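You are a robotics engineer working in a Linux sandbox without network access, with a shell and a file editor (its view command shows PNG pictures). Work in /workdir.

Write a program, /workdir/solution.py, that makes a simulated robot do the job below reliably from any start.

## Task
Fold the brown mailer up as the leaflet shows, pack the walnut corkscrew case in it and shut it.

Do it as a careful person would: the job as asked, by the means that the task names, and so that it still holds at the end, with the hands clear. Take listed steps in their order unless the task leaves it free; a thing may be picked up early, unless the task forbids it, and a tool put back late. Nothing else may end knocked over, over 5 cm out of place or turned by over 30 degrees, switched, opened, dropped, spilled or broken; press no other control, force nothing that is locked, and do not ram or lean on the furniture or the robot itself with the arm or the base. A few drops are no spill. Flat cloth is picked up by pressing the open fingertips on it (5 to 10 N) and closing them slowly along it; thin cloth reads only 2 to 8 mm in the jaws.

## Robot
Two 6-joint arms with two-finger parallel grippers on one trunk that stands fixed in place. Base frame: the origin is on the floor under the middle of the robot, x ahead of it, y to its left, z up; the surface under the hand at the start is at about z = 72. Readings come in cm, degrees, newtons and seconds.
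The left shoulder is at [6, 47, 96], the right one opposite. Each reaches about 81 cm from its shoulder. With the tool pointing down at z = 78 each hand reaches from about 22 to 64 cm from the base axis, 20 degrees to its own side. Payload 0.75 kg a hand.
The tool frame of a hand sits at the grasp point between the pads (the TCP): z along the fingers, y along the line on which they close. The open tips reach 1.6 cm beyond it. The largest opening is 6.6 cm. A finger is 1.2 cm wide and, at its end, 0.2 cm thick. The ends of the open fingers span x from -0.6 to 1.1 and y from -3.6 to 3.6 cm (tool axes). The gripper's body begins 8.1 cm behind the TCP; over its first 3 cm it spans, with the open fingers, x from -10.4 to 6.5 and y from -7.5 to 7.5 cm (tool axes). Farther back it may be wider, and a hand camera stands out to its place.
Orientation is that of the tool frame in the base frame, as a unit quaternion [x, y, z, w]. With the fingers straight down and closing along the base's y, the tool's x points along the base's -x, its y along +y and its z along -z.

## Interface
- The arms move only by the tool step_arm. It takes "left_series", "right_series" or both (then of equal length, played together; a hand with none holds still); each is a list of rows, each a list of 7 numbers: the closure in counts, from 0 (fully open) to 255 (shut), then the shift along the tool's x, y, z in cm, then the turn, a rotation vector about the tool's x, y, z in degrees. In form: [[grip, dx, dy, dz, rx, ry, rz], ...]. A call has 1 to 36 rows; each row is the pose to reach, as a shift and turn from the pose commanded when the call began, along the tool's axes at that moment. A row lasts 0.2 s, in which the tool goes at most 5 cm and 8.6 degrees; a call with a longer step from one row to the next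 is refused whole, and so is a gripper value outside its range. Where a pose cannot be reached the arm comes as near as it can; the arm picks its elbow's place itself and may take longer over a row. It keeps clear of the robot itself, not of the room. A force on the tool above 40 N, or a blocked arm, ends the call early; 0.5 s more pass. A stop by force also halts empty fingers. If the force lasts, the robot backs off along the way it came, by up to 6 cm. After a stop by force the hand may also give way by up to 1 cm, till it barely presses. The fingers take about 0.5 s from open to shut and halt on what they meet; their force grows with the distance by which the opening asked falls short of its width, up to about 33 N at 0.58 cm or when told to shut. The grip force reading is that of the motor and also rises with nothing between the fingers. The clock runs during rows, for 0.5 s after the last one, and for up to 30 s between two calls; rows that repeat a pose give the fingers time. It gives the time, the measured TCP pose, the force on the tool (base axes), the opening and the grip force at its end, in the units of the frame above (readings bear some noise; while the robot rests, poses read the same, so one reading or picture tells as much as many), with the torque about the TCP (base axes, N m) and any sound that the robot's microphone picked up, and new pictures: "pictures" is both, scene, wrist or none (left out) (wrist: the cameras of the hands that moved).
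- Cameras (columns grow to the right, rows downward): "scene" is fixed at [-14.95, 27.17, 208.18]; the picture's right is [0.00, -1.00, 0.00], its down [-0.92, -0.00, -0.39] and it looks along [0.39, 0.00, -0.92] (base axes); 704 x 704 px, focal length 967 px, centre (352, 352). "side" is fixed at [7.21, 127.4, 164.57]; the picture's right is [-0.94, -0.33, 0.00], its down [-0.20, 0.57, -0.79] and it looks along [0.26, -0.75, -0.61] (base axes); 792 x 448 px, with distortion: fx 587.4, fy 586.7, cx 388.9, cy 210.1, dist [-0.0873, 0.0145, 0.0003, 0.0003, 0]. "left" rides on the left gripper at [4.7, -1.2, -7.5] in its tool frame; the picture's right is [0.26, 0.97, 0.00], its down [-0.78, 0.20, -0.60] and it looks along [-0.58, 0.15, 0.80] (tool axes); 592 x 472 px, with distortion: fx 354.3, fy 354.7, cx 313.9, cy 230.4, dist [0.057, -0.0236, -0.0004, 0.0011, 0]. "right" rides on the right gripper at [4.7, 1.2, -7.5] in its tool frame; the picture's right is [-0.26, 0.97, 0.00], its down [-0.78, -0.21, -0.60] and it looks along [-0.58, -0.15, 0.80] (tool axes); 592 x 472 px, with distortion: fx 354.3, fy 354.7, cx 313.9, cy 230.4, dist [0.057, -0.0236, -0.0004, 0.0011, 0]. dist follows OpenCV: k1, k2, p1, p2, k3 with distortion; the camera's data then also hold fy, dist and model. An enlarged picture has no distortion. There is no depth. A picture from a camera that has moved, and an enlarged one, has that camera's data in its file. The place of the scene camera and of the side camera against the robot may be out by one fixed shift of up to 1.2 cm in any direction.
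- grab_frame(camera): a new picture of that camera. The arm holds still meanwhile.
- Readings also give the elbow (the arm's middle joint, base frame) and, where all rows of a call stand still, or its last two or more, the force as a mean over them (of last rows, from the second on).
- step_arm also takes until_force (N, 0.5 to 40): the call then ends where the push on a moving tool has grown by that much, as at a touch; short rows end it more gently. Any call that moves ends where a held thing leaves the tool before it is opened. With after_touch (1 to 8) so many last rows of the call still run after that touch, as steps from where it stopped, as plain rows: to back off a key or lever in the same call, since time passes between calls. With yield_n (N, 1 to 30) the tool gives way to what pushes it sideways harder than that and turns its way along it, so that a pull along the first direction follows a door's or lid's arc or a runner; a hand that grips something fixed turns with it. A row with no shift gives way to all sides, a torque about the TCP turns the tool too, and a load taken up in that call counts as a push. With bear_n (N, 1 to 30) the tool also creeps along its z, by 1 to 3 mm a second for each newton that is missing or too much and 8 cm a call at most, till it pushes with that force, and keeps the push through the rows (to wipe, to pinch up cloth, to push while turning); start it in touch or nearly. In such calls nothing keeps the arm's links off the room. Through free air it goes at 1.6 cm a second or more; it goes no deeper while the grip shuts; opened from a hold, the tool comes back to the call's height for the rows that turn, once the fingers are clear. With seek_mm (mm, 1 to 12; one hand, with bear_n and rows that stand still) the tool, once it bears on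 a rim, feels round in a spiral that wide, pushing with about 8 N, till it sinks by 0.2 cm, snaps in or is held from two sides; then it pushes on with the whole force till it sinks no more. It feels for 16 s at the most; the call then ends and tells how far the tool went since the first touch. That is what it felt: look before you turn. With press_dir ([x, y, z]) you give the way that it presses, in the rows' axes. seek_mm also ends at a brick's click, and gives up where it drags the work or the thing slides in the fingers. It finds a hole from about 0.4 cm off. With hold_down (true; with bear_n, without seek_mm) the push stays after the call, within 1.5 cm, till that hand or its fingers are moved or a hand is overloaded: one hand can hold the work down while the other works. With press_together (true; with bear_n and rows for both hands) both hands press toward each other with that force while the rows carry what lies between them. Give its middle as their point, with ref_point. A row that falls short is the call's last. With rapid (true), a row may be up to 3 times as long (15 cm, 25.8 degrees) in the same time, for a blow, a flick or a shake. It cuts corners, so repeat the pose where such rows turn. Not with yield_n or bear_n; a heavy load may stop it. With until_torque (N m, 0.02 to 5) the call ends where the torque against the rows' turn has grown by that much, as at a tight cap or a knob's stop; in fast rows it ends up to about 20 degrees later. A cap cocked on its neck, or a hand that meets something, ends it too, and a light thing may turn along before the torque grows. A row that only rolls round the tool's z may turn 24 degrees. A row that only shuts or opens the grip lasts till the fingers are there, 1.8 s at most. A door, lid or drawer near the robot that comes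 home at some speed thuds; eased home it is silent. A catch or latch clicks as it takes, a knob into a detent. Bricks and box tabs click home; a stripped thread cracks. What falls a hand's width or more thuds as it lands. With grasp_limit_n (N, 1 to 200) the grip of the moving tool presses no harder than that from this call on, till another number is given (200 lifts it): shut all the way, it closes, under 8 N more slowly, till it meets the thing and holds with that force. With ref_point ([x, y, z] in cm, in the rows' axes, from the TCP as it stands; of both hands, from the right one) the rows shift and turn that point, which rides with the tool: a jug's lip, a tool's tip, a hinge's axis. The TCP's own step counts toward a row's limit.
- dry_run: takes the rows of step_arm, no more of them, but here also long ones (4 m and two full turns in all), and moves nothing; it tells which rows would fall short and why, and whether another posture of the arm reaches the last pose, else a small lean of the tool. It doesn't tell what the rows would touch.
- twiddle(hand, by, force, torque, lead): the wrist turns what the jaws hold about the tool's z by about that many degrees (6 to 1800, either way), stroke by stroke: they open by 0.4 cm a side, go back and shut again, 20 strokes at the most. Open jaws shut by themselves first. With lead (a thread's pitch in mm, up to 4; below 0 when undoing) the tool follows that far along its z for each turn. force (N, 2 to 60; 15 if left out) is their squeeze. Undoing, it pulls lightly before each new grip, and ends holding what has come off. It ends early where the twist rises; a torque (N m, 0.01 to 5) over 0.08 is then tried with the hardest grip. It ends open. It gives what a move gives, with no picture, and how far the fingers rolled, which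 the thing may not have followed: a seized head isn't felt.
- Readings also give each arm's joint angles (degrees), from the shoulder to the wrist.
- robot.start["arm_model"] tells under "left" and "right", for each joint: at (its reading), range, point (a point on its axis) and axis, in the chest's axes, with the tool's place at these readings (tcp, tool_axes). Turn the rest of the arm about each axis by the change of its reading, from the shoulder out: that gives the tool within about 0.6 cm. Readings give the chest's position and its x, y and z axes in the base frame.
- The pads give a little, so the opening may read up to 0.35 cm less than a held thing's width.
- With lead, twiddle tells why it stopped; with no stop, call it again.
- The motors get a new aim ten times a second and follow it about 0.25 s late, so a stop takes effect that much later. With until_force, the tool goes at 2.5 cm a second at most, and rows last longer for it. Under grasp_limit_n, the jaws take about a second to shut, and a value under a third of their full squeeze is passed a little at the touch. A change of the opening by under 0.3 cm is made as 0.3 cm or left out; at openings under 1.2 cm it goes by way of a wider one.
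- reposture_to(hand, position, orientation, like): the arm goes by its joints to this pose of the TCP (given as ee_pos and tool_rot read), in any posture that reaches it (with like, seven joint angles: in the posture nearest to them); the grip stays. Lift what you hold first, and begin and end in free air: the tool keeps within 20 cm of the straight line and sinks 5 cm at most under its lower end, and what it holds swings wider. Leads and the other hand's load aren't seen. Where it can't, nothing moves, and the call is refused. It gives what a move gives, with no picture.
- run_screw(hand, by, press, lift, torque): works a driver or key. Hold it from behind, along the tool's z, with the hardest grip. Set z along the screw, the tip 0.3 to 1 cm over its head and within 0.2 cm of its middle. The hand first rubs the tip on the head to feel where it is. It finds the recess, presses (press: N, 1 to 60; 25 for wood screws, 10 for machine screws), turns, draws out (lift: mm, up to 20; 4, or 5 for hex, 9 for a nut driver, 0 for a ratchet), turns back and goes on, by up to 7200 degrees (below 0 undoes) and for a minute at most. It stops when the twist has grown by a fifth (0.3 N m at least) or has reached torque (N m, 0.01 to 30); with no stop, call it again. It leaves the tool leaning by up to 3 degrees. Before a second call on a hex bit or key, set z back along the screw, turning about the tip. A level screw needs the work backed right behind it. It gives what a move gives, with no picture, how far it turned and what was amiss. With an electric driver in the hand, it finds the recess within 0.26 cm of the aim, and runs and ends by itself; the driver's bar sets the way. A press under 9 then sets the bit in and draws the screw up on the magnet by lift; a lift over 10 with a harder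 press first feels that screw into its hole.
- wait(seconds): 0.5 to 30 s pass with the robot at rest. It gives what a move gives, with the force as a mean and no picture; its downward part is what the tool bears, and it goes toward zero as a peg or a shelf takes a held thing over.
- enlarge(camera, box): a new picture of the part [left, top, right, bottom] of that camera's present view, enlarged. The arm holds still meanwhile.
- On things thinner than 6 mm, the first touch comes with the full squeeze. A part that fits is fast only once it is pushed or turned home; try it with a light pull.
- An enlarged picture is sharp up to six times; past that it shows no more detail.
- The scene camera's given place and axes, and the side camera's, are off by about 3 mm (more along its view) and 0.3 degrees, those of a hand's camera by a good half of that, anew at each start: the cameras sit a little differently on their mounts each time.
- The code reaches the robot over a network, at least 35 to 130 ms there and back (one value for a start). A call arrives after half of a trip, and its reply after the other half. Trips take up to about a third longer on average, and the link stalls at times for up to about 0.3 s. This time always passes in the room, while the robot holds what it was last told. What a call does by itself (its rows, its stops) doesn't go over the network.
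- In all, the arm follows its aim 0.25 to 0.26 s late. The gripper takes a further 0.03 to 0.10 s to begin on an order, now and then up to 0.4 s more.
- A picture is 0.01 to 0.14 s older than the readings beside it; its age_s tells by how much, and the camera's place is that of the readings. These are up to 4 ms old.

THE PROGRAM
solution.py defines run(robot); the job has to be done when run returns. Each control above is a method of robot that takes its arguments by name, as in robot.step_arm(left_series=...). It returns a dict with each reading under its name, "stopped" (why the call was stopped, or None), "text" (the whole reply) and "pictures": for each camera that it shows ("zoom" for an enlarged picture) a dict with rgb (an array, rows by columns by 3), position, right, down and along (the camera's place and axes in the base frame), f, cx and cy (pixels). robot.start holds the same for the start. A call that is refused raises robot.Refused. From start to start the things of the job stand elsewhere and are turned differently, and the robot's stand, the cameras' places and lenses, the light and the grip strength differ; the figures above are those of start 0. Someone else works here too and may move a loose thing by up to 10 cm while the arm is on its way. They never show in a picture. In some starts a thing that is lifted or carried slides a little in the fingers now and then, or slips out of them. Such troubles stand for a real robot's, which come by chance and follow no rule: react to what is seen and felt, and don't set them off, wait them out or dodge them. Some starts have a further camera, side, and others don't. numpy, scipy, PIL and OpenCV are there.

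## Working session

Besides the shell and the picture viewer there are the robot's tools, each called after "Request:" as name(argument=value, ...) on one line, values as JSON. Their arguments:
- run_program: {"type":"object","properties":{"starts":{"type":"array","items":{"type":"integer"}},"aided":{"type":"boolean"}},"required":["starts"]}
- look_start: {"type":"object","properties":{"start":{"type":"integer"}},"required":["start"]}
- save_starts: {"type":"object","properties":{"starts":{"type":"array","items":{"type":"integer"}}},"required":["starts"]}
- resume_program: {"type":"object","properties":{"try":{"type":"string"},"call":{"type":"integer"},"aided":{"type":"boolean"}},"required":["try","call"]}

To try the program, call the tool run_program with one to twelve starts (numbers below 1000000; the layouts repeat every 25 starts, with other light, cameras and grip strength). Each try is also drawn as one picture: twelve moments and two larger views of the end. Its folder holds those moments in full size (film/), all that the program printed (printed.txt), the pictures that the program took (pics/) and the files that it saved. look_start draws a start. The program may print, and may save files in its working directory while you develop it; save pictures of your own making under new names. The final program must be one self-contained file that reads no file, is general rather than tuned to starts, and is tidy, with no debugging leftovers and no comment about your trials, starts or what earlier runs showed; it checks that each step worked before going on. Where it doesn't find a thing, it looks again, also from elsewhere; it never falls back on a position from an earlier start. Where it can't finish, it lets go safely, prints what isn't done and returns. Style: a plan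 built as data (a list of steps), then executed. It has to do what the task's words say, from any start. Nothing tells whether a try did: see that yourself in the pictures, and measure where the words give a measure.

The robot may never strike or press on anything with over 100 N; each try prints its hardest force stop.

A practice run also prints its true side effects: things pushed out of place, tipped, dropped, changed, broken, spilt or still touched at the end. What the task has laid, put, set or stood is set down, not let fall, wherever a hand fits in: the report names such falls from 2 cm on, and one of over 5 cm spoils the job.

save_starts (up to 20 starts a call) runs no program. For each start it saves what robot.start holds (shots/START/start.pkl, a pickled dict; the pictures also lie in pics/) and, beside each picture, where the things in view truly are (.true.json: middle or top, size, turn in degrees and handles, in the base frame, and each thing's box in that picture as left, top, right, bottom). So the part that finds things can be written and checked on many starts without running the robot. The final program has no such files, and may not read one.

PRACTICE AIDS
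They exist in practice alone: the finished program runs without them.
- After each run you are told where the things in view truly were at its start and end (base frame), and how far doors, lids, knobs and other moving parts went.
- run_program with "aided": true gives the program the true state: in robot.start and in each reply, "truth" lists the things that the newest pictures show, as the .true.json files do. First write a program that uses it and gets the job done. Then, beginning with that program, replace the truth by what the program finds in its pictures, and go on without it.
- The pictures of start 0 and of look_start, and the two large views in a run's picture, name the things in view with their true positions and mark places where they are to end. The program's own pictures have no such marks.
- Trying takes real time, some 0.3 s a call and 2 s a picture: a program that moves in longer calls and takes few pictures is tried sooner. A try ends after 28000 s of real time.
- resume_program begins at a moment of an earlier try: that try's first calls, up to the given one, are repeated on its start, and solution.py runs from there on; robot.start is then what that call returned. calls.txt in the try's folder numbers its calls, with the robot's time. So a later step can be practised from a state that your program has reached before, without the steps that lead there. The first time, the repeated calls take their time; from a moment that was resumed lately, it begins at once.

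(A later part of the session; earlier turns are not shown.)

Request:
run_program(starts=[1,23,5,9,13,3,17,24], aided=true)

```text
start 1: the program crashed; ended at 206 s after 116 calls; force stops 1, the hardest at 40 N; side effects: none; picture: runs/075_start1/film.png
truly, at the start (base frame, cm): brown mailer middle [35.9, 11.2, 72.1], turned -110.0 degrees; walnut corkscrew case middle [45.2, -14.8, 73.4], turned 155.0 degrees; brown mailer inside top [36.3, 11.1, 72.3], turned -110.0 degrees; brown mailer left outer wall middle [39.8, 21.7, 72.1], turned to -0.0 degrees (shut 90.0, open 0.0); brown mailer left wall top middle [40.8, 24.3, 72.1], turned to -0.0 degrees (shut 90.0, open 0.0); brown mailer left front ear middle [32.7, 23.8, 72.1], turned to -0.0 degrees (shut 90.0, open 0.0); brown mailer left back ear middle [46.6, 18.6, 72.1], turned to 0.0 degrees (shut 90.0, open 0.0); brown mailer front wall middle [28.9, 13.8, 72.1], turned to 0.0 degrees (shut 90.0, open 0.0); brown mailer left inner wall middle [41.7, 26.8, 72.1], turned to 0.0 degrees (shut 90.0, open 0.0); brown mailer back wall middle [43.0, 8.6, 72.1], turned to -0.0 degrees (shut 90.0, open 0.0); brown mailer left lid wing middle [53.3, 14.8, 72.1], turned to 0.0 degrees (shut 90.0, open 0.0); brown mailer lid middle [49.9, 6.0, 72.1], turned to -0.0 degrees (shut 90.0, open 0.0); brown mailer right outer wall middle [32.0, 0.6, 72.1], turned to -0.0 degrees (shut 90.0, open 0.0); brown mailer right front ear middle [25.2, 3.7, 72.1], turned to -0.0 degrees (shut 90.0, open 0.0); brown mailer right back ear middle [39.1, -1.4, 72.1], turned to 0.0 degrees (shut 90.0, open 0.0); brown mailer right inner wall middle [30.1, -4.4, 72.1], turned to 0.0 degrees (shut 90.0,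 open 0.0)
truly, at the end (base frame, cm): brown mailer middle [39.4, 4.2, 72.2], turned -98.0 degrees; walnut corkscrew case middle [61.4, -18.9, 73.4], turned -180.0 degrees; brown mailer inside top [39.8, 4.2, 72.3], turned -98.0 degrees; brown mailer left front ear middle [33.7, 15.9, 72.9], turned to 0.2 degrees (shut 90.0, open 0.0); brown mailer left inner wall middle [41.7, 20.7, 72.2], turned to -0.0 degrees (shut 90.0, open 0.0); brown mailer left wall top middle [41.4, 18.1, 72.2], turned to 0.3 degrees (shut 90.0, open 0.0); grooved oak batten middle [43.0, 59.0, 81.1], turned -90.0 degrees; brown mailer left outer wall middle [41.0, 15.4, 72.2], turned to 0.1 degrees (shut 90.0, open 0.0); brown mailer right inner wall middle [37.0, -12.2, 72.3], turned to -0.0 degrees (shut 90.0, open 0.0); grooved oak batten middle [50.0, 59.0, 81.1], turned -90.0 degrees; brown mailer right wall top middle [37.4, -9.6, 72.2], turned to 0.3 degrees (shut 90.0, open 0.0); brown mailer front wall middle [32.1, 5.3, 72.9], turned to 19.1 degrees (shut 90.0, open 0.0); brown mailer left back ear middle [48.2, 13.8, 72.2], turned to 0.4 degrees (shut 90.0, open 0.0); oval beech biscuit middle [29.3, 61.6, 73.7], turned -90.0 degrees; oval beech biscuit middle [24.9, 61.6, 73.7], turned -90.0 degrees; oval beech biscuit middle [33.7, 61.6, 73.7], turned -90.0 degrees
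truly, parts that move: brown mailer left outer wall turns from 90 (shut) to 0 (open) degrees: -0 at the start, -0 to 0.3 on the way, 0.1 at the end; brown mailer left wall top turns from 90 (shut) to 0 (open) degrees: -0 at the start, -0 to 0.4 on the way, 0.3 at the end; brown mailer left front ear turns from 90 (shut) to 0 (open) degrees: -0 at the start, -0 to 0.2 on the way, 0.2 at the end; brown mailer left back ear turns from 90 (shut) to 0 (open) degrees: 0 at the start, 0 to 0.4 on the way, 0.4 at the end; brown mailer front wall turns from 90 (shut) to 0 (open) degrees: 0 at the start, 0 to 41.5 on the way, 19.1 at the end; brown mailer left inner wall turns from 90 (shut) to 0 (open) degrees: 0 at the start, 0 to 0 on the way, -0 at the end; brown mailer back wall turns from 90 (shut) to 0 (open) degrees: -0 at the start, -0 to 0.3 on the way, 0 at the end; brown mailer left lid wing turns from 90 (shut) to 0 (open) degrees: 0 at the start, 0 to 0.1 on the way, 0.1 at the end
    stopped: stopped in row 1 (right hand): the force on the tool passed its limit at 40 N (the readings are from after the stop); the commanded pose is now the measured one
Traceback (most recent call last):
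  File "solution.py", line 1876, in run
    stuck = execute(job, make_plan(job))
  File "solution.py", line 1868, in execute
    job.look(*step.creases)
    ~~~~~~~~^^^^^^^^^^^^^^^
  File "solution.py", line 1186, in look
    return self.observe(creases)
           ~~~~~~~~~~~~^^^^^^^^^
  File "solution.py", line 1949, in observe
    try: Job0.observe(self,creases)
         ~~~~~~~~~~~~^^^^^^^^^^^^^^
  File "solution.py", line 1168, in observe
    guesses = [self.angles] + [self.seen] * (max(abs(self.seen[name] - a) for name, a in self.angles.items()) > 15)
                              ~~~~~~~~~~~~^~~~~~~~~~~~~~~~~~~~~~~~~~~~~~~~~~~~~~~~~~~~~~~~~~~~~~~~~~~~~~~~~~~~~~~~~
TypeError: can't multiply sequence by non-int of type 'numpy.bool'

start 23: the program crashed; ended at 233 s after 126 calls; force stops 0; side effects: none; picture: runs/075_start23/film.png
truly, at the start (base frame, cm): brown mailer middle [36.8, 9.0, 72.1], turned -62.0 degrees; walnut corkscrew case middle [59.2, -11.9, 73.4], turned 135.0 degrees; brown mailer inside top [37.2, 9.2, 72.3], turned -62.0 degrees; brown mailer left back ear middle [38.4, 21.9, 72.1], turned to 0.0 degrees (shut 90.0, open 0.0); brown mailer left lid wing middle [45.8, 24.3, 72.1], turned to 0.0 degrees (shut 90.0, open 0.0); brown mailer left outer wall middle [31.6, 18.9, 72.1], turned to -0.0 degrees (shut 90.0, open 0.0); brown mailer left wall top middle [30.3, 21.4, 72.1], turned to -0.0 degrees (shut 90.0, open 0.0); brown mailer left inner wall middle [29.1, 23.7, 72.1], turned to 0.0 degrees (shut 90.0, open 0.0); brown mailer back wall middle [43.5, 12.5, 72.1], turned to -0.0 degrees (shut 90.0, open 0.0); brown mailer lid middle [50.1, 15.9, 72.1], turned to -0.0 degrees (shut 90.0, open 0.0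); brown mailer tuck flap middle [56.3, 19.2, 72.1], turned to 0.0 degrees (shut 90.0, open 0.0); brown mailer left front ear middle [25.3, 15.0, 72.1], turned to -0.0 degrees (shut 90.0, open 0.0); brown mailer front wall middle [30.2, 5.5, 72.1], turned to 0.0 degrees (shut 90.0, open 0.0); brown mailer right lid wing middle [54.5, 7.7, 72.1], turned to 0.0 degrees (shut 90.0, open 0.0); grooved oak batten middle [48.0, 54.0, 81.1], turned -90.0 degrees; brown mailer right back ear middle [48.4, 3.0, 72.1], turned to 0.0 degrees (shut 90.0, open 0.0)
truly, at the end (base frame, cm): brown mailer middle [37.4, 3.8, 72.1], turned -90.0 degrees; walnut corkscrew case middle [60.1, -20.3, 73.4], turned -180.0 degrees; brown mailer inside top [37.8, 3.8, 72.3], turned -90.0 degrees; brown mailer left inner wall middle [37.4, 20.4, 72.2], turned to -0.0 degrees (shut 90.0, open 0.0); brown mailer left wall top middle [37.4, 17.8, 72.2], turned to 0.5 degrees (shut 90.0, open 0.0); brown mailer left front ear middle [30.0, 14.5, 72.2], turned to 0.1 degrees (shut 90.0, open 0.0); grooved oak batten middle [48.0, 54.0, 81.1], turned -90.0 degrees; brown mailer left outer wall middle [37.4, 15.0, 72.2], turned to 0.0 degrees (shut 90.0, open 0.0); oval beech biscuit middle [29.9, 56.6, 73.7], turned -90.0 degrees; brown mailer right inner wall middle [37.5, -12.9, 72.2], turned to -0.0 degrees (shut 90.0, open 0.0); oval beech biscuit middle [34.3, 56.6, 73.7], turned -90.0 degrees; oval beech biscuit middle [38.7, 56.6, 73.7], turned -90.0 degrees; brown mailer left back ear middle [44.8, 14.5, 72.2], turned to 0.1 degrees (shut 90.0, open 0.0); brown mailer right wall top middle [37.5, -10.2, 72.2], turned to 0.4 degrees (shut 90.0, open 0.0); grooved oak batten middle [55.0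, 54.0, 81.1], turned -90.0 degrees; brown mailer right front ear middle [30.0, -6.9, 72.2], turned to 0.1 degrees (shut 90.0, open 0.0)
truly, parts that move: brown mailer left back ear turns from 90 (shut) to 0 (open) degrees: 0 at the start, 0 to 0.1 on the way, 0.1 at the end; brown mailer left lid wing turns from 90 (shut) to 0 (open) degrees: 0 at the start, 0 to 0.1 on the way, 0.1 at the end; brown mailer left outer wall turns from 90 (shut) to 0 (open) degrees: -0 at the start, -0 to 0.1 on the way, 0 at the end; brown mailer left wall top turns from 90 (shut) to 0 (open) degrees: -0 at the start, -0 to 0.6 on the way, 0.5 at the end; brown mailer left inner wall turns from 90 (shut) to 0 (open) degrees: 0 at the start, 0 to 0 on the way, -0 at the end; brown mailer back wall turns from 90 (shut) to 0 (open) degrees: -0 at the start, -0 to -0 on the way, -0 at the end; brown mailer lid turns from 90 (shut) to 0 (open) degrees: -0 at the start, -0 to 0.1 on the way, 0 at the end; brown mailer tuck flap turns from 90 (shut) to 0 (open) degrees: 0 at the start, 0 to 0 on the way, -0 at the end
Traceback (most recent call last):
  File "solution.py", line 1876, in run
    stuck = execute(job, make_plan(job))
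  File "solution.py", line 1868, in execute
    job.look(*step.creases)
    ~~~~~~~~^^^^^^^^^^^^^^^
  File "solution.py", line 1186, in look
    return self.observe(creases)
           ~~~~~~~~~~~~^^^^^^^^^
  File "solution.py", line 1949, in observe
    try: Job0.observe(self,creases)
         ~~~~~~~~~~~~^^^^^^^^^^^^^^
  File "solution.py", line 1168, in observe
    guesses = [self.angles] + [self.seen] * (max(abs(self.seen[name] - a) for name, a in self.angles.items()) > 15)
                              ~~~~~~~~~~~~^~~~~~~~~~~~~~~~~~~~~~~~~~~~~~~~~~~~~~~~~~~~~~~~~~~~~~~~~~~~~~~~~~~~~~~~~
TypeError: can't multiply sequence by non-int of type 'numpy.bool'

start 5: the program crashed; ended at 225 s after 139 calls; force stops 0; side effects: none; picture: runs/075_start5/film.png
truly, at the start (base frame, cm): brown mailer middle [26.6, 11.9, 72.1], turned -83.0 degrees; walnut corkscrew case middle [42.8, -10.9, 73.4], turned 38.0 degrees; brown mailer inside top [27.0, 11.9, 72.3], turned -83.0 degrees; brown mailer left lid wing middle [40.3, 23.1, 72.1], turned to 0.0 degrees (shut 90.0, open 0.0); brown mailer left back ear middle [32.6, 23.4, 72.1], turned to 0.0 degrees (shut 90.0, open 0.0); brown mailer lid middle [41.4, 13.7, 72.1], turned to -0.0 degrees (shut 90.0, open 0.0); brown mailer tuck flap middle [48.4, 14.6, 72.1], turned to 0.0 degrees (shut 90.0, open 0.0); brown mailer right inner wall middle [28.7, -4.6, 72.1], turned to 0.0 degrees (shut 90.0, open 0.0); brown mailer back wall middle [34.1, 12.8, 72.1], turned to -0.0 degrees (shut 90.0, open 0.0); brown mailer right wall top middle [28.3, -2.0, 72.1], turned to 0.0 degrees (shut 90.0, open 0.0); brown mailer right back ear middle [35.3, 2.2, 72.1], turned to 0.0 degrees (shut 90.0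, open 0.0); brown mailer right outer wall middle [28.0, 0.7, 72.1], turned to -0.0 degrees (shut 90.0, open 0.0); brown mailer left outer wall middle [25.2, 23.0, 72.1], turned to -0.0 degrees (shut 90.0, open 0.0); brown mailer left wall top middle [24.8, 25.7, 72.1], turned to -0.0 degrees (shut 90.0, open 0.0); brown mailer left inner wall middle [24.5, 28.4, 72.1], turned to 0.0 degrees (shut 90.0, open 0.0); brown mailer right lid wing middle [42.7, 4.4, 72.1], turned to 0.0 degrees (shut 90.0, open 0.0)
truly, at the end (base frame, cm): brown mailer middle [37.8, 4.5, 72.2], turned -90.0 degrees; walnut corkscrew case middle [61.1, -19.3, 73.4], turned -1.0 degrees; brown mailer inside top [38.2, 4.5, 72.3], turned -90.0 degrees; brown mailer left inner wall middle [37.9, 21.1, 72.2], turned to -0.0 degrees (shut 90.0, open 0.0); brown mailer left wall top middle [37.9, 18.5, 72.2], turned to 0.6 degrees (shut 90.0, open 0.0); brown mailer left front ear middle [30.4, 15.2, 72.2], turned to 0.1 degrees (shut 90.0, open 0.0); brown mailer left outer wall middle [37.9, 15.7, 72.1], turned to -0.0 degrees (shut 90.0, open 0.0); grooved oak batten middle [43.0, 59.0, 81.1], turned -90.0 degrees; brown mailer right inner wall middle [37.6, -12.2, 72.2], turned to -0.0 degrees (shut 90.0, open 0.0); brown mailer left back ear middle [45.3, 15.1, 72.2], turned to 0.2 degrees (shut 90.0, open 0.0); grooved oak batten middle [50.0, 59.0, 81.1], turned -90.0 degrees; brown mailer right wall top middle [37.6, -9.5, 72.2], turned to 0.4 degrees (shut 90.0, open 0.0); oval beech biscuit middle [29.3, 61.6, 73.7], turned -90.0 degrees; brown mailer right front ear middle [30.3, -6.2, 72.2], turned to 0.1 degrees (shut 90.0, open 0.0); oval beech biscuit middle [24.9, 61.6, 73.7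], turned -90.0 degrees; oval beech biscuit middle [33.7, 61.6, 73.7], turned -90.0 degrees
truly, parts that move: brown mailer left lid wing turns from 90 (shut) to 0 (open) degrees: 0 at the start, 0 to 0.1 on the way, 0.1 at the end; brown mailer left back ear turns from 90 (shut) to 0 (open) degrees: 0 at the start, 0 to 0.3 on the way, 0.2 at the end; brown mailer lid turns from 90 (shut) to 0 (open) degrees: -0 at the start, -0 to 0.1 on the way, 0.1 at the end; brown mailer tuck flap turns from 90 (shut) to 0 (open) degrees: 0 at the start, 0 to 0 on the way, -0 at the end; brown mailer right inner wall turns from 90 (shut) to 0 (open) degrees: 0 at the start, 0 to 0 on the way, -0 at the end; brown mailer back wall turns from 90 (shut) to 0 (open) degrees: -0 at the start, -0 to -0 on the way, 0 at the end; brown mailer right wall top turns from 90 (shut) to 0 (open) degrees: 0 at the start, 0 to 0.4 on the way, 0.4 at the end; brown mailer right back ear turns from 90 (shut) to 0 (open) degrees: 0 at the start, 0 to 0.1 on the way, 0.1 at the end
Traceback (most recent call last):
  File "solution.py", line 1876, in run
    stuck = execute(job, make_plan(job))
  File "solution.py", line 1868, in execute
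    job.look(*step.creases)
    ~~~~~~~~^^^^^^^^^^^^^^^
  File "solution.py", line 1186, in look
    return self.observe(creases)
           ~~~~~~~~~~~~^^^^^^^^^
  File "solution.py", line 1949, in observe
    try: Job0.observe(self,creases)
         ~~~~~~~~~~~~^^^^^^^^^^^^^^
  File "solution.py", line 1168, in observe
    guesses = [self.angles] + [self.seen] * (max(abs(self.seen[name] - a) for name, a in self.angles.items()) > 15)
                              ~~~~~~~~~~~~^~~~~~~~~~~~~~~~~~~~~~~~~~~~~~~~~~~~~~~~~~~~~~~~~~~~~~~~~~~~~~~~~~~~~~~~~
TypeError: can't multiply sequence by non-int of type 'numpy.bool'

start 9: the program crashed; ended at 331 s after 168 calls; force stops 0; side effects: none; picture: runs/075_start9/film.png
truly, at the start (base frame, cm): brown mailer middle [37.6, 7.9, 72.1], turned 12.0 degrees; walnut corkscrew case middle [44.0, -13.7, 73.4], turned -29.0 degrees; brown mailer inside top [37.5, 8.3, 72.3], turned 12.0 degrees; brown mailer right lid wing middle [43.7, 24.6, 72.1], turned to 0.0 degrees (shut 90.0, open 0.0); brown mailer lid middle [34.5, 22.5, 72.1], turned to -0.0 degrees (shut 90.0, open 0.0); brown mailer tuck flap middle [33.1, 29.4, 72.1], turned to 0.0 degrees (shut 90.0, open 0.0); brown mailer right back ear middle [46.5, 17.4, 72.1], turned to 0.0 degrees (shut 90.0, open 0.0); brown mailer back wall middle [36.0, 15.3, 72.1], turned to -0.0 degrees (shut 90.0, open 0.0); brown mailer left front ear middle [28.7, -1.6, 72.1], turned to -0.0 degrees (shut 90.0, open 0.0); brown mailer right outer wall middle [48.6, 10.2, 72.1], turned to -0.0 degrees (shut 90.0, open 0.0); brown mailer right wall top middle [51.3, 10.8, 72.1], turned to 0.0 degrees (shut 90.0, open 0.0); brown mailer front wall middle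 [39.2, 0.5, 72.1], turned to 0.0 degrees (shut 90.0, open 0.0); brown mailer left lid wing middle [25.3, 20.7, 72.1], turned to 0.0 degrees (shut 90.0, open 0.0); brown mailer right inner wall middle [53.9, 11.4, 72.1], turned to 0.0 degrees (shut 90.0, open 0.0); brown mailer left back ear middle [25.6, 12.9, 72.1], turned to 0.0 degrees (shut 90.0, open 0.0); brown mailer left outer wall middle [26.6, 5.5, 72.1], turned to -0.0 degrees (shut 90.0, open 0.0)
truly, at the end (base frame, cm): brown mailer middle [38.2, 3.4, 72.1], turned -94.0 degrees; walnut corkscrew case middle [60.6, -19.4, 73.4], turned -1.0 degrees; brown mailer inside top [38.6, 3.4, 72.3], turned -94.0 degrees; brown mailer left front ear middle [33.0, 14.4, 74.4], turned to -17.4 degrees (shut 90.0, open 0.0); brown mailer left inner wall middle [39.2, 20.0, 72.2], turned to -0.0 degrees (shut 90.0, open 0.0); brown mailer left wall top middle [39.1, 17.4, 72.2], turned to 0.4 degrees (shut 90.0, open 0.0); grooved oak batten middle [43.0, 59.0, 81.1], turned -90.0 degrees; brown mailer left outer wall middle [38.9, 14.6, 72.2], turned to 0.0 degrees (shut 90.0, open 0.0); brown mailer right inner wall middle [37.1, -13.2, 72.2], turned to -0.0 degrees (shut 90.0, open 0.0); brown mailer right front ear middle [31.6, -6.8, 74.4], turned to -17.4 degrees (shut 90.0, open 0.0); brown mailer right wall top middle [37.3, -10.5, 72.2], turned to 0.3 degrees (shut 90.0, open 0.0); brown mailer left back ear middle [46.3, 13.6, 72.2], turned to 0.5 degrees (shut 90.0, open 0.0); grooved oak batten middle [50.0, 59.0, 81.1], turned -90.0 degrees; brown mailer front wall middle [33.0, 3.7, 74.5], turned to 88.1 degrees (shut 90.0, open 0.0); oval beech biscuit middle [29.3, 61.6, 73.7], turned -90.0 degrees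; brown mailer right outer wall middle [37.5, -7.8, 72.2], turned to 0.2 degrees (shut 90.0, open 0.0)
truly, parts that move: brown mailer right lid wing turns from 90 (shut) to 0 (open) degrees: 0 at the start, 0 to 0.4 on the way, 0.4 at the end; brown mailer lid turns from 90 (shut) to 0 (open) degrees: -0 at the start, -0 to 0.1 on the way, 0.1 at the end; brown mailer tuck flap turns from 90 (shut) to 0 (open) degrees: 0 at the start, 0 to 0.3 on the way, 0.2 at the end; brown mailer right back ear turns from 90 (shut) to 0 (open) degrees: 0 at the start, 0 to 0.8 on the way, 0.8 at the end; brown mailer back wall turns from 90 (shut) to 0 (open) degrees: -0 at the start, -0.1 to -0 on the way, -0 at the end; brown mailer left front ear turns from 90 (shut) to 0 (open) degrees: -0 at the start, -36.4 to 0.2 on the way, -17.4 at the end; brown mailer right outer wall turns from 90 (shut) to 0 (open) degrees: -0 at the start, -0 to 0.9 on the way, 0.2 at the end; brown mailer right wall top turns from 90 (shut) to 0 (open) degrees: 0 at the start, 0 to 0.4 on the way, 0.3 at the end
    stopped: stopped in row 2 (right hand): the held thing left the tool; the commanded pose is now the measured one
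Traceback (most recent call last):
  File "solution.py", line 1876, in run
    stuck = execute(job, make_plan(job))
  File "solution.py", line 1868, in execute
    job.look(*step.creases)
    ~~~~~~~~^^^^^^^^^^^^^^^
  File "solution.py", line 1186, in look
    return self.observe(creases)
           ~~~~~~~~~~~~^^^^^^^^^
  File "solution.py", line 1949, in observe
    try: Job0.observe(self,creases)
         ~~~~~~~~~~~~^^^^^^^^^^^^^^
  File "solution.py", line 1168, in observe
    guesses = [self.angles] + [self.seen] * (max(abs(self.seen[name] - a) for name, a in self.angles.items()) > 15)
                              ~~~~~~~~~~~~^~~~~~~~~~~~~~~~~~~~~~~~~~~~~~~~~~~~~~~~~~~~~~~~~~~~~~~~~~~~~~~~~~~~~~~~~
TypeError: can't multiply sequence by non-int of type 'numpy.bool'

start 13: the program crashed; ended at 183 s after 117 calls; force stops 1, the hardest at 40 N; side effects: none; picture: runs/075_start13/film.png
truly, at the start (base frame, cm): brown mailer middle [34.7, 7.7, 72.1], turned -81.0 degrees; walnut corkscrew case middle [55.5, -11.3, 73.4], turned 104.0 degrees; brown mailer inside top [35.1, 7.7, 72.3], turned -81.0 degrees; brown mailer left back ear middle [40.4, 19.4, 72.1], turned to 0.0 degrees (shut 90.0, open 0.0); brown mailer left lid wing middle [48.1, 19.3, 72.1], turned to 0.0 degrees (shut 90.0, open 0.0); brown mailer left inner wall middle [32.2, 24.1, 72.1], turned to 0.0 degrees (shut 90.0, open 0.0); brown mailer left wall top middle [32.6, 21.5, 72.1], turned to -0.0 degrees (shut 90.0, open 0.0); brown mailer left outer wall middle [33.0, 18.8, 72.1], turned to -0.0 degrees (shut 90.0, open 0.0); brown mailer back wall middle [42.1, 8.8, 72.1], turned to -0.0 degrees (shut 90.0, open 0.0); brown mailer lid middle [49.4, 9.9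, 72.1], turned to -0.0 degrees (shut 90.0, open 0.0); brown mailer right inner wall middle [37.2, -8.8, 72.1], turned to 0.0 degrees (shut 90.0, open 0.0); brown mailer left front ear middle [25.7, 17.1, 72.1], turned to -0.0 degrees (shut 90.0, open 0.0); brown mailer right wall top middle [36.8, -6.1, 72.1], turned to 0.0 degrees (shut 90.0, open 0.0); brown mailer right front ear middle [29.0, -4.0, 72.1], turned to -0.0 degrees (shut 90.0, open 0.0); brown mailer tuck flap middle [56.4, 11.0, 72.1], turned to 0.0 degrees (shut 90.0, open 0.0); brown mailer right outer wall middle [36.4, -3.4, 72.1], turned to -0.0 degrees (shut 90.0, open 0.0)
truly, at the end (base frame, cm): brown mailer middle [38.6, 5.0, 72.2], turned -90.0 degrees; walnut corkscrew case middle [61.1, -19.1, 73.4], turned 0.0 degrees; brown mailer inside top [39.0, 5.0, 72.3], turned -90.0 degrees; brown mailer left inner wall middle [38.5, 21.7, 72.2], turned to -0.0 degrees (shut 90.0, open 0.0); brown mailer left front ear middle [31.3, 15.7, 72.9], turned to 0.1 degrees (shut 90.0, open 0.0); brown mailer left wall top middle [38.5, 19.0, 72.2], turned to 0.4 degrees (shut 90.0, open 0.0); grooved oak batten middle [43.0, 59.0, 81.1], turned -90.0 degrees; brown mailer left outer wall middle [38.5, 16.3, 72.2], turned to -0.0 degrees (shut 90.0, open 0.0); brown mailer right inner wall middle [38.6, -11.6, 72.2], turned to -0.0 degrees (shut 90.0, open 0.0); brown mailer left back ear middle [45.9, 15.8, 72.2], turned to 0.6 degrees (shut 90.0, open 0.0); grooved oak batten middle [50.0, 59.0, 81.1], turned -90.0 degrees; brown mailer right wall top middle [38.6, -8.9, 72.2], turned to 0.5 degrees (shut 90.0, open 0.0); oval beech biscuit middle [29.3, 61.6, 73.7], turned -90.0 degrees; brown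 mailer right front ear middle [31.3, -5.7, 72.9], turned to 0.5 degrees (shut 90.0, open 0.0); oval beech biscuit middle [24.9, 61.6, 73.7], turned -90.0 degrees; oval beech biscuit middle [33.7, 61.6, 73.7], turned -90.0 degrees
truly, parts that move: brown mailer left back ear turns from 90 (shut) to 0 (open) degrees: 0 at the start, 0 to 0.6 on the way, 0.6 at the end; brown mailer left lid wing turns from 90 (shut) to 0 (open) degrees: 0 at the start, 0 to 0.3 on the way, 0.3 at the end; brown mailer left inner wall turns from 90 (shut) to 0 (open) degrees: 0 at the start, 0 to 0 on the way, -0 at the end; brown mailer left wall top turns from 90 (shut) to 0 (open) degrees: -0 at the start, -0 to 0.4 on the way, 0.4 at the end; brown mailer left outer wall turns from 90 (shut) to 0 (open) degrees: -0 at the start, -0 to 0.3 on the way, -0 at the end; brown mailer back wall turns from 90 (shut) to 0 (open) degrees: -0 at the start, -0 to 0.3 on the way, -0 at the end; brown mailer lid turns from 90 (shut) to 0 (open) degrees: -0 at the start, -0 to 0.1 on the way, 0 at the end; brown mailer right inner wall turns from 90 (shut) to 0 (open) degrees: 0 at the start, 0 to 0 on the way, -0 at the end
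    stopped: stopped in row 1 (right hand): the force on the tool passed its limit at 40 N (the readings are from after the stop); the commanded pose is now the measured one
Traceback (most recent call last):
  File "solution.py", line 1876, in run
    stuck = execute(job, make_plan(job))
  File "solution.py", line 1868, in execute
    job.look(*step.creases)
    ~~~~~~~~^^^^^^^^^^^^^^^
  File "solution.py", line 1186, in look
    return self.observe(creases)
           ~~~~~~~~~~~~^^^^^^^^^
  File "solution.py", line 1949, in observe
    try: Job0.observe(self,creases)
         ~~~~~~~~~~~~^^^^^^^^^^^^^^
  File "solution.py", line 1168, in observe
    guesses = [self.angles] + [self.seen] * (max(abs(self.seen[name] - a) for name, a in self.angles.items()) > 15)
                              ~~~~~~~~~~~~^~~~~~~~~~~~~~~~~~~~~~~~~~~~~~~~~~~~~~~~~~~~~~~~~~~~~~~~~~~~~~~~~~~~~~~~~
TypeError: can't multiply sequence by non-int of type 'numpy.bool'

start 3: the program crashed; ended at 187 s after 108 calls; force stops 0; side effects: none; picture: runs/075_start3/film.png
truly, at the start (base frame, cm): brown mailer middle [37.5, 12.0, 72.1], turned -67.0 degrees; walnut corkscrew case middle [50.6, -14.5, 73.4], turned -172.0 degrees; brown mailer inside top [37.9, 12.2, 72.3], turned -67.0 degrees; brown mailer left back ear middle [40.1, 24.8, 72.1], turned to 0.0 degrees (shut 90.0, open 0.0); brown mailer left lid wing middle [47.6, 26.6, 72.1], turned to 0.0 degrees (shut 90.0, open 0.0); brown mailer left outer wall middle [33.1, 22.3, 72.1], turned to -0.0 degrees (shut 90.0, open 0.0); brown mailer left wall top middle [32.0, 24.9, 72.1], turned to -0.0 degrees (shut 90.0, open 0.0); brown mailer back wall middle [44.5, 15.0, 72.1], turned to -0.0 degrees (shut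 90.0, open 0.0); brown mailer left inner wall middle [31.0, 27.3, 72.1], turned to 0.0 degrees (shut 90.0, open 0.0); brown mailer lid middle [51.3, 17.9, 72.1], turned to -0.0 degrees (shut 90.0, open 0.0); brown mailer right front ear middle [34.9, -0.7, 72.1], turned to -0.0 degrees (shut 90.0, open 0.0); brown mailer tuck flap middle [57.7, 20.7, 72.1], turned to 0.0 degrees (shut 90.0, open 0.0); brown mailer left front ear middle [26.5, 18.9, 72.1], turned to -0.0 degrees (shut 90.0, open 0.0); brown mailer right inner wall middle [44.1, -3.3, 72.1], turned to 0.0 degrees (shut 90.0, open 0.0); brown mailer right wall top middle [43.1, -0.8, 72.1], turned to 0.0 degrees (shut 90.0, open 0.0); brown mailer right outer wall middle [42.0, 1.7, 72.1], turned to -0.0 degrees (shut 90.0, open 0.0)
truly, at the end (base frame, cm): brown mailer middle [34.5, 5.3, 72.2], turned -84.0 degrees; walnut corkscrew case middle [60.6, -19.2, 73.4], turned -180.0 degrees; brown mailer inside top [34.9, 5.4, 72.3], turned -84.0 degrees; brown mailer left inner wall middle [32.7, 21.9, 72.2], turned to -0.0 degrees (shut 90.0, open 0.0); brown mailer left front ear middle [27.6, 15.3, 74.4], turned to -12.2 degrees (shut 90.0, open 0.0); brown mailer left wall top middle [33.0, 19.2, 72.2], turned to 0.3 degrees (shut 90.0, open 0.0); grooved oak batten middle [48.0, 54.0, 81.1], turned -90.0 degrees; brown mailer left outer wall middle [33.3, 16.5, 72.2], turned to 0.1 degrees (shut 90.0, open 0.0); oval beech biscuit middle [29.9, 56.6, 73.7], turned -90.0 degrees; brown mailer left back ear middle [40.7, 16.8, 72.2], turned to 0.4 degrees (shut 90.0, open 0.0); oval beech biscuit middle [34.3, 56.6, 73.7], turned -90.0 degrees; brown mailer right inner wall middle [36.3, -11.2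, 72.2], turned to -0.0 degrees (shut 90.0, open 0.0); oval beech biscuit middle [38.7, 56.6, 73.7], turned -90.0 degrees; brown mailer right front ear middle [29.9, -5.9, 74.4], turned to -12.2 degrees (shut 90.0, open 0.0); brown mailer right wall top middle [36.0, -8.6, 72.2], turned to 0.4 degrees (shut 90.0, open 0.0); grooved oak batten middle [55.0, 54.0, 81.1], turned -90.0 degrees
truly, parts that move: brown mailer left back ear turns from 90 (shut) to 0 (open) degrees: 0 at the start, 0 to 0.4 on the way, 0.4 at the end; brown mailer left lid wing turns from 90 (shut) to 0 (open) degrees: 0 at the start, 0 to 0.2 on the way, 0.2 at the end; brown mailer left outer wall turns from 90 (shut) to 0 (open) degrees: -0 at the start, -0 to 0.2 on the way, 0.1 at the end; brown mailer left wall top turns from 90 (shut) to 0 (open) degrees: -0 at the start, -0 to 0.4 on the way, 0.3 at the end; brown mailer back wall turns from 90 (shut) to 0 (open) degrees: -0 at the start, -0 to 0.1 on the way, 0.1 at the end; brown mailer left inner wall turns from 90 (shut) to 0 (open) degrees: 0 at the start, 0 to 0 on the way, -0 at the end; brown mailer lid turns from 90 (shut) to 0 (open) degrees: -0 at the start, -0 to 0.1 on the way, 0.1 at the end; brown mailer right front ear turns from 90 (shut) to 0 (open) degrees: -0 at the start, -27.3 to 0.6 on the way, -12.2 at the end
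Traceback (most recent call last):
  File "solution.py", line 1876, in run
    stuck = execute(job, make_plan(job))
  File "solution.py", line 1868, in execute
    job.look(*step.creases)
    ~~~~~~~~^^^^^^^^^^^^^^^
  File "solution.py", line 1186, in look
    return self.observe(creases)
           ~~~~~~~~~~~~^^^^^^^^^
  File "solution.py", line 1949, in observe
    try: Job0.observe(self,creases)
         ~~~~~~~~~~~~^^^^^^^^^^^^^^
  File "solution.py", line 1168, in observe
    guesses = [self.angles] + [self.seen] * (max(abs(self.seen[name] - a) for name, a in self.angles.items()) > 15)
                              ~~~~~~~~~~~~^~~~~~~~~~~~~~~~~~~~~~~~~~~~~~~~~~~~~~~~~~~~~~~~~~~~~~~~~~~~~~~~~~~~~~~~~
TypeError: can't multiply sequence by non-int of type 'numpy.bool'

start 17: the program crashed; ended at 251 s after 156 calls; force stops 0; side effects: none; picture: runs/075_start17/film.png
truly, at the start (base frame, cm): brown mailer middle [40.1, 27.0, 72.1], turned -83.0 degrees; walnut corkscrew case middle [50.1, 1.7, 73.4], turned 177.0 degrees; brown mailer inside top [40.5, 27.0, 72.3], turned -83.0 degrees; brown mailer left inner wall middle [38.2, 43.5, 72.1], turned to 0.0 degrees (shut 90.0, open 0.0); brown mailer left wall top middle [38.5, 40.9, 72.1], turned to -0.0 degrees (shut 90.0, open 0.0); brown mailer left outer wall middle [38.8, 38.1, 72.1], turned to -0.0 degrees (shut 90.0, open 0.0); brown mailer left front ear middle [31.5, 36.8, 72.1], turned to -0.0 degrees (shut 90.0, open 0.0); brown mailer left back ear middle [46.3, 38.4, 72.1], turned to 0.0 degrees (shut 90.0, open 0.0); brown mailer front wall middle [32.6, 26.1, 72.1], turned to 0.0 degrees (shut 90.0, open 0.0); grooved oak batten middle [48.0, 69.0, 81.1], turned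 -90.0 degrees; brown mailer left lid wing middle [54.0, 38.0, 72.1], turned to 0.0 degrees (shut 90.0, open 0.0); brown mailer back wall middle [47.6, 27.8, 72.1], turned to -0.0 degrees (shut 90.0, open 0.0); grooved oak batten middle [55.0, 69.0, 81.1], turned -90.0 degrees; brown mailer lid middle [55.0, 28.7, 72.1], turned to -0.0 degrees (shut 90.0, open 0.0); oval beech biscuit middle [34.3, 71.6, 73.7], turned -90.0 degrees; oval beech biscuit middle [38.7, 71.6, 73.7], turned -90.0 degrees
truly, at the end (base frame, cm): brown mailer middle [35.3, 5.4, 72.2], turned -85.0 degrees; walnut corkscrew case middle [60.8, -9.5, 73.4], turned -161.0 degrees; brown mailer inside top [35.7, 5.4, 72.3], turned -85.0 degrees; brown mailer left inner wall middle [33.9, 21.9, 72.2], turned to -0.0 degrees (shut 90.0, open 0.0); brown mailer left front ear middle [28.8, 15.6, 74.4], turned to -5.2 degrees (shut 90.0, open 0.0); brown mailer left wall top middle [34.1, 19.3, 72.2], turned to 0.3 degrees (shut 90.0, open 0.0); brown mailer left outer wall middle [34.3, 16.6, 72.2], turned to 0.0 degrees (shut 90.0, open 0.0); brown mailer left back ear middle [41.8, 16.6, 72.2], turned to 0.3 degrees (shut 90.0, open 0.0); brown mailer right inner wall middle [36.7, -11.2, 72.2], turned to 0.0 degrees (shut 90.0, open 0.0); brown mailer right front ear middle [30.6, -5.8, 74.4], turned to -5.2 degrees (shut 90.0, open 0.0); brown mailer right wall top middle [36.4, -8.6, 72.2], turned to 0.3 degrees (shut 90.0, open 0.0); brown mailer front wall middle [29.9, 4.9, 74.5], turned to 84.5 degrees (shut 90.0, open 0.0); brown mailer left lid wing middle [49.5, 16.0, 72.2], turned to 0.1 degrees (shut 90.0, open 0.0); brown mailer right outer wall middle [36.2, -5.8, 72.2], turned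 to 0.4 degrees (shut 90.0, open 0.0); brown mailer back wall middle [42.8, 6.0, 72.2], turned to -0.0 degrees (shut 90.0, open 0.0); brown mailer right back ear middle [43.5, -4.7, 72.2], turned to 0.7 degrees (shut 90.0, open 0.0)
truly, parts that move: brown mailer left inner wall turns from 90 (shut) to 0 (open) degrees: 0 at the start, 0 to 0 on the way, -0 at the end; brown mailer left wall top turns from 90 (shut) to 0 (open) degrees: -0 at the start, -0 to 0.4 on the way, 0.3 at the end; brown mailer left outer wall turns from 90 (shut) to 0 (open) degrees: -0 at the start, -0 to 0.2 on the way, 0 at the end; brown mailer left front ear turns from 90 (shut) to 0 (open) degrees: -0 at the start, -17.8 to -0 on the way, -5.2 at the end; brown mailer left back ear turns from 90 (shut) to 0 (open) degrees: 0 at the start, 0 to 0.3 on the way, 0.3 at the end; brown mailer front wall turns from 90 (shut) to 0 (open) degrees: 0 at the start, 0 to 142.5 on the way, 84.5 at the end; brown mailer left lid wing turns from 90 (shut) to 0 (open) degrees: 0 at the start, 0 to 0.1 on the way, 0.1 at the end; brown mailer back wall turns from 90 (shut) to 0 (open) degrees: -0 at the start, -0 to 0.1 on the way, -0 at the end
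Traceback (most recent call last):
  File "solution.py", line 1876, in run
    stuck = execute(job, make_plan(job))
  File "solution.py", line 1868, in execute
    job.look(*step.creases)
    ~~~~~~~~^^^^^^^^^^^^^^^
  File "solution.py", line 1186, in look
    return self.observe(creases)
           ~~~~~~~~~~~~^^^^^^^^^
  File "solution.py", line 1949, in observe
    try: Job0.observe(self,creases)
         ~~~~~~~~~~~~^^^^^^^^^^^^^^
  File "solution.py", line 1168, in observe
    guesses = [self.angles] + [self.seen] * (max(abs(self.seen[name] - a) for name, a in self.angles.items()) > 15)
                              ~~~~~~~~~~~~^~~~~~~~~~~~~~~~~~~~~~~~~~~~~~~~~~~~~~~~~~~~~~~~~~~~~~~~~~~~~~~~~~~~~~~~~
TypeError: can't multiply sequence by non-int of type 'numpy.bool'

start 24: the program crashed; ended at 255 s after 160 calls; force stops 0; side effects: none; picture: runs/075_start24/film.png
truly, at the start (base frame, cm): brown mailer middle [31.6, 12.9, 72.1], turned -105.0 degrees; walnut corkscrew case middle [58.9, -4.7, 73.4], turned 19.0 degrees; brown mailer inside top [32.0, 12.8, 72.3], turned -105.0 degrees; brown mailer left inner wall middle [36.0, 28.9, 72.1], turned to 0.0 degrees (shut 90.0, open 0.0); brown mailer left back ear middle [41.6, 21.3, 72.1], turned to 0.0 degrees (shut 90.0, open 0.0); brown mailer left wall top middle [35.3, 26.4, 72.1], turned to -0.0 degrees (shut 90.0, open 0.0); brown mailer left outer wall middle [34.6, 23.8, 72.1], turned to -0.0 degrees (shut 90.0, open 0.0); brown mailer left lid wing middle [48.6, 18.0, 72.1], turned to 0.0 degrees (shut 90.0, open 0.0); brown mailer left front ear middle [27.3, 25.2, 72.1], turned to -0.0 degrees (shut 90.0, open 0.0); mailer leaflet middle [65.5, 42.2, 85.3], turned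 -96.0 degrees; brown mailer back wall middle [38.9, 10.9, 72.1], turned to -0.0 degrees (shut 90.0, open 0.0); brown mailer lid middle [46.1, 9.0, 72.1], turned to -0.0 degrees (shut 90.0, open 0.0); grooved oak batten middle [43.0, 59.0, 81.1], turned -90.0 degrees; grooved oak batten middle [50.0, 59.0, 81.1], turned -90.0 degrees; brown mailer front wall middle [24.4, 14.9, 72.1], turned to 0.0 degrees (shut 90.0, open 0.0); brown mailer tuck flap middle [52.8, 7.1, 72.1], turned to 0.0 degrees (shut 90.0, open 0.0)
truly, at the end (base frame, cm): brown mailer middle [34.7, 4.6, 72.2], turned -85.0 degrees; walnut corkscrew case middle [60.1, -19.6, 73.4], turned 0.0 degrees; brown mailer inside top [35.1, 4.6, 72.3], turned -85.0 degrees; brown mailer left inner wall middle [33.1, 21.2, 72.2], turned to -0.0 degrees (shut 90.0, open 0.0); brown mailer left front ear middle [27.9, 14.7, 74.4], turned to -12.9 degrees (shut 90.0, open 0.0); brown mailer left wall top middle [33.4, 18.5, 72.2], turned to 0.5 degrees (shut 90.0, open 0.0); brown mailer left outer wall middle [33.6, 15.8, 72.2], turned to 0.2 degrees (shut 90.0, open 0.0); grooved oak batten middle [43.0, 59.0, 81.1], turned -90.0 degrees; brown mailer left back ear middle [41.1, 15.9, 72.2], turned to 1.0 degrees (shut 90.0, open 0.0); brown mailer right inner wall middle [36.2, -12.0, 72.3], turned to -0.0 degrees (shut 90.0, open 0.0); brown mailer right front ear middle [29.9, -6.5, 74.4], turned to -12.9 degrees (shut 90.0, open 0.0); brown mailer right wall top middle [35.9, -9.3, 72.2], turned to 0.4 degrees (shut 90.0, open 0.0); grooved oak batten middle [50.0, 59.0, 81.1], turned -90.0 degrees; brown mailer front wall middle [29.4, 4.1, 74.5], turned to 87.2 degrees (shut 90.0, open 0.0); brown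 mailer left lid wing middle [48.8, 15.3, 72.2], turned to 0.2 degrees (shut 90.0, open 0.0); oval beech biscuit middle [29.3, 61.6, 73.7], turned -90.0 degrees
truly, parts that move: brown mailer left inner wall turns from 90 (shut) to 0 (open) degrees: 0 at the start, 0 to 0 on the way, -0 at the end; brown mailer left back ear turns from 90 (shut) to 0 (open) degrees: 0 at the start, 0 to 1 on the way, 1 at the end; brown mailer left wall top turns from 90 (shut) to 0 (open) degrees: -0 at the start, -0 to 0.5 on the way, 0.5 at the end; brown mailer left outer wall turns from 90 (shut) to 0 (open) degrees: -0 at the start, -0 to 0.9 on the way, 0.2 at the end; brown mailer left lid wing turns from 90 (shut) to 0 (open) degrees: 0 at the start, 0 to 0.2 on the way, 0.2 at the end; brown mailer left front ear turns from 90 (shut) to 0 (open) degrees: -0 at the start, -28.5 to 0.1 on the way, -12.9 at the end; brown mailer back wall turns from 90 (shut) to 0 (open) degrees: -0 at the start, -0 to -0 on the way, -0 at the end; brown mailer lid turns from 90 (shut) to 0 (open) degrees: -0 at the start, -0 to 0.2 on the way, 0.1 at the end
Traceback (most recent call last):
  File "solution.py", line 1876, in run
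    stuck = execute(job, make_plan(job))
  File "solution.py", line 1868, in execute
    job.look(*step.creases)
    ~~~~~~~~^^^^^^^^^^^^^^^
  File "solution.py", line 1186, in look
    return self.observe(creases)
           ~~~~~~~~~~~~^^^^^^^^^
  File "solution.py", line 1949, in observe
    try: Job0.observe(self,creases)
         ~~~~~~~~~~~~^^^^^^^^^^^^^^
  File "solution.py", line 1168, in observe
    guesses = [self.angles] + [self.seen] * (max(abs(self.seen[name] - a) for name, a in self.angles.items()) > 15)
                              ~~~~~~~~~~~~^~~~~~~~~~~~~~~~~~~~~~~~~~~~~~~~~~~~~~~~~~~~~~~~~~~~~~~~~~~~~~~~~~~~~~~~~
TypeError: can't multiply sequence by non-int of type 'numpy.bool'
```

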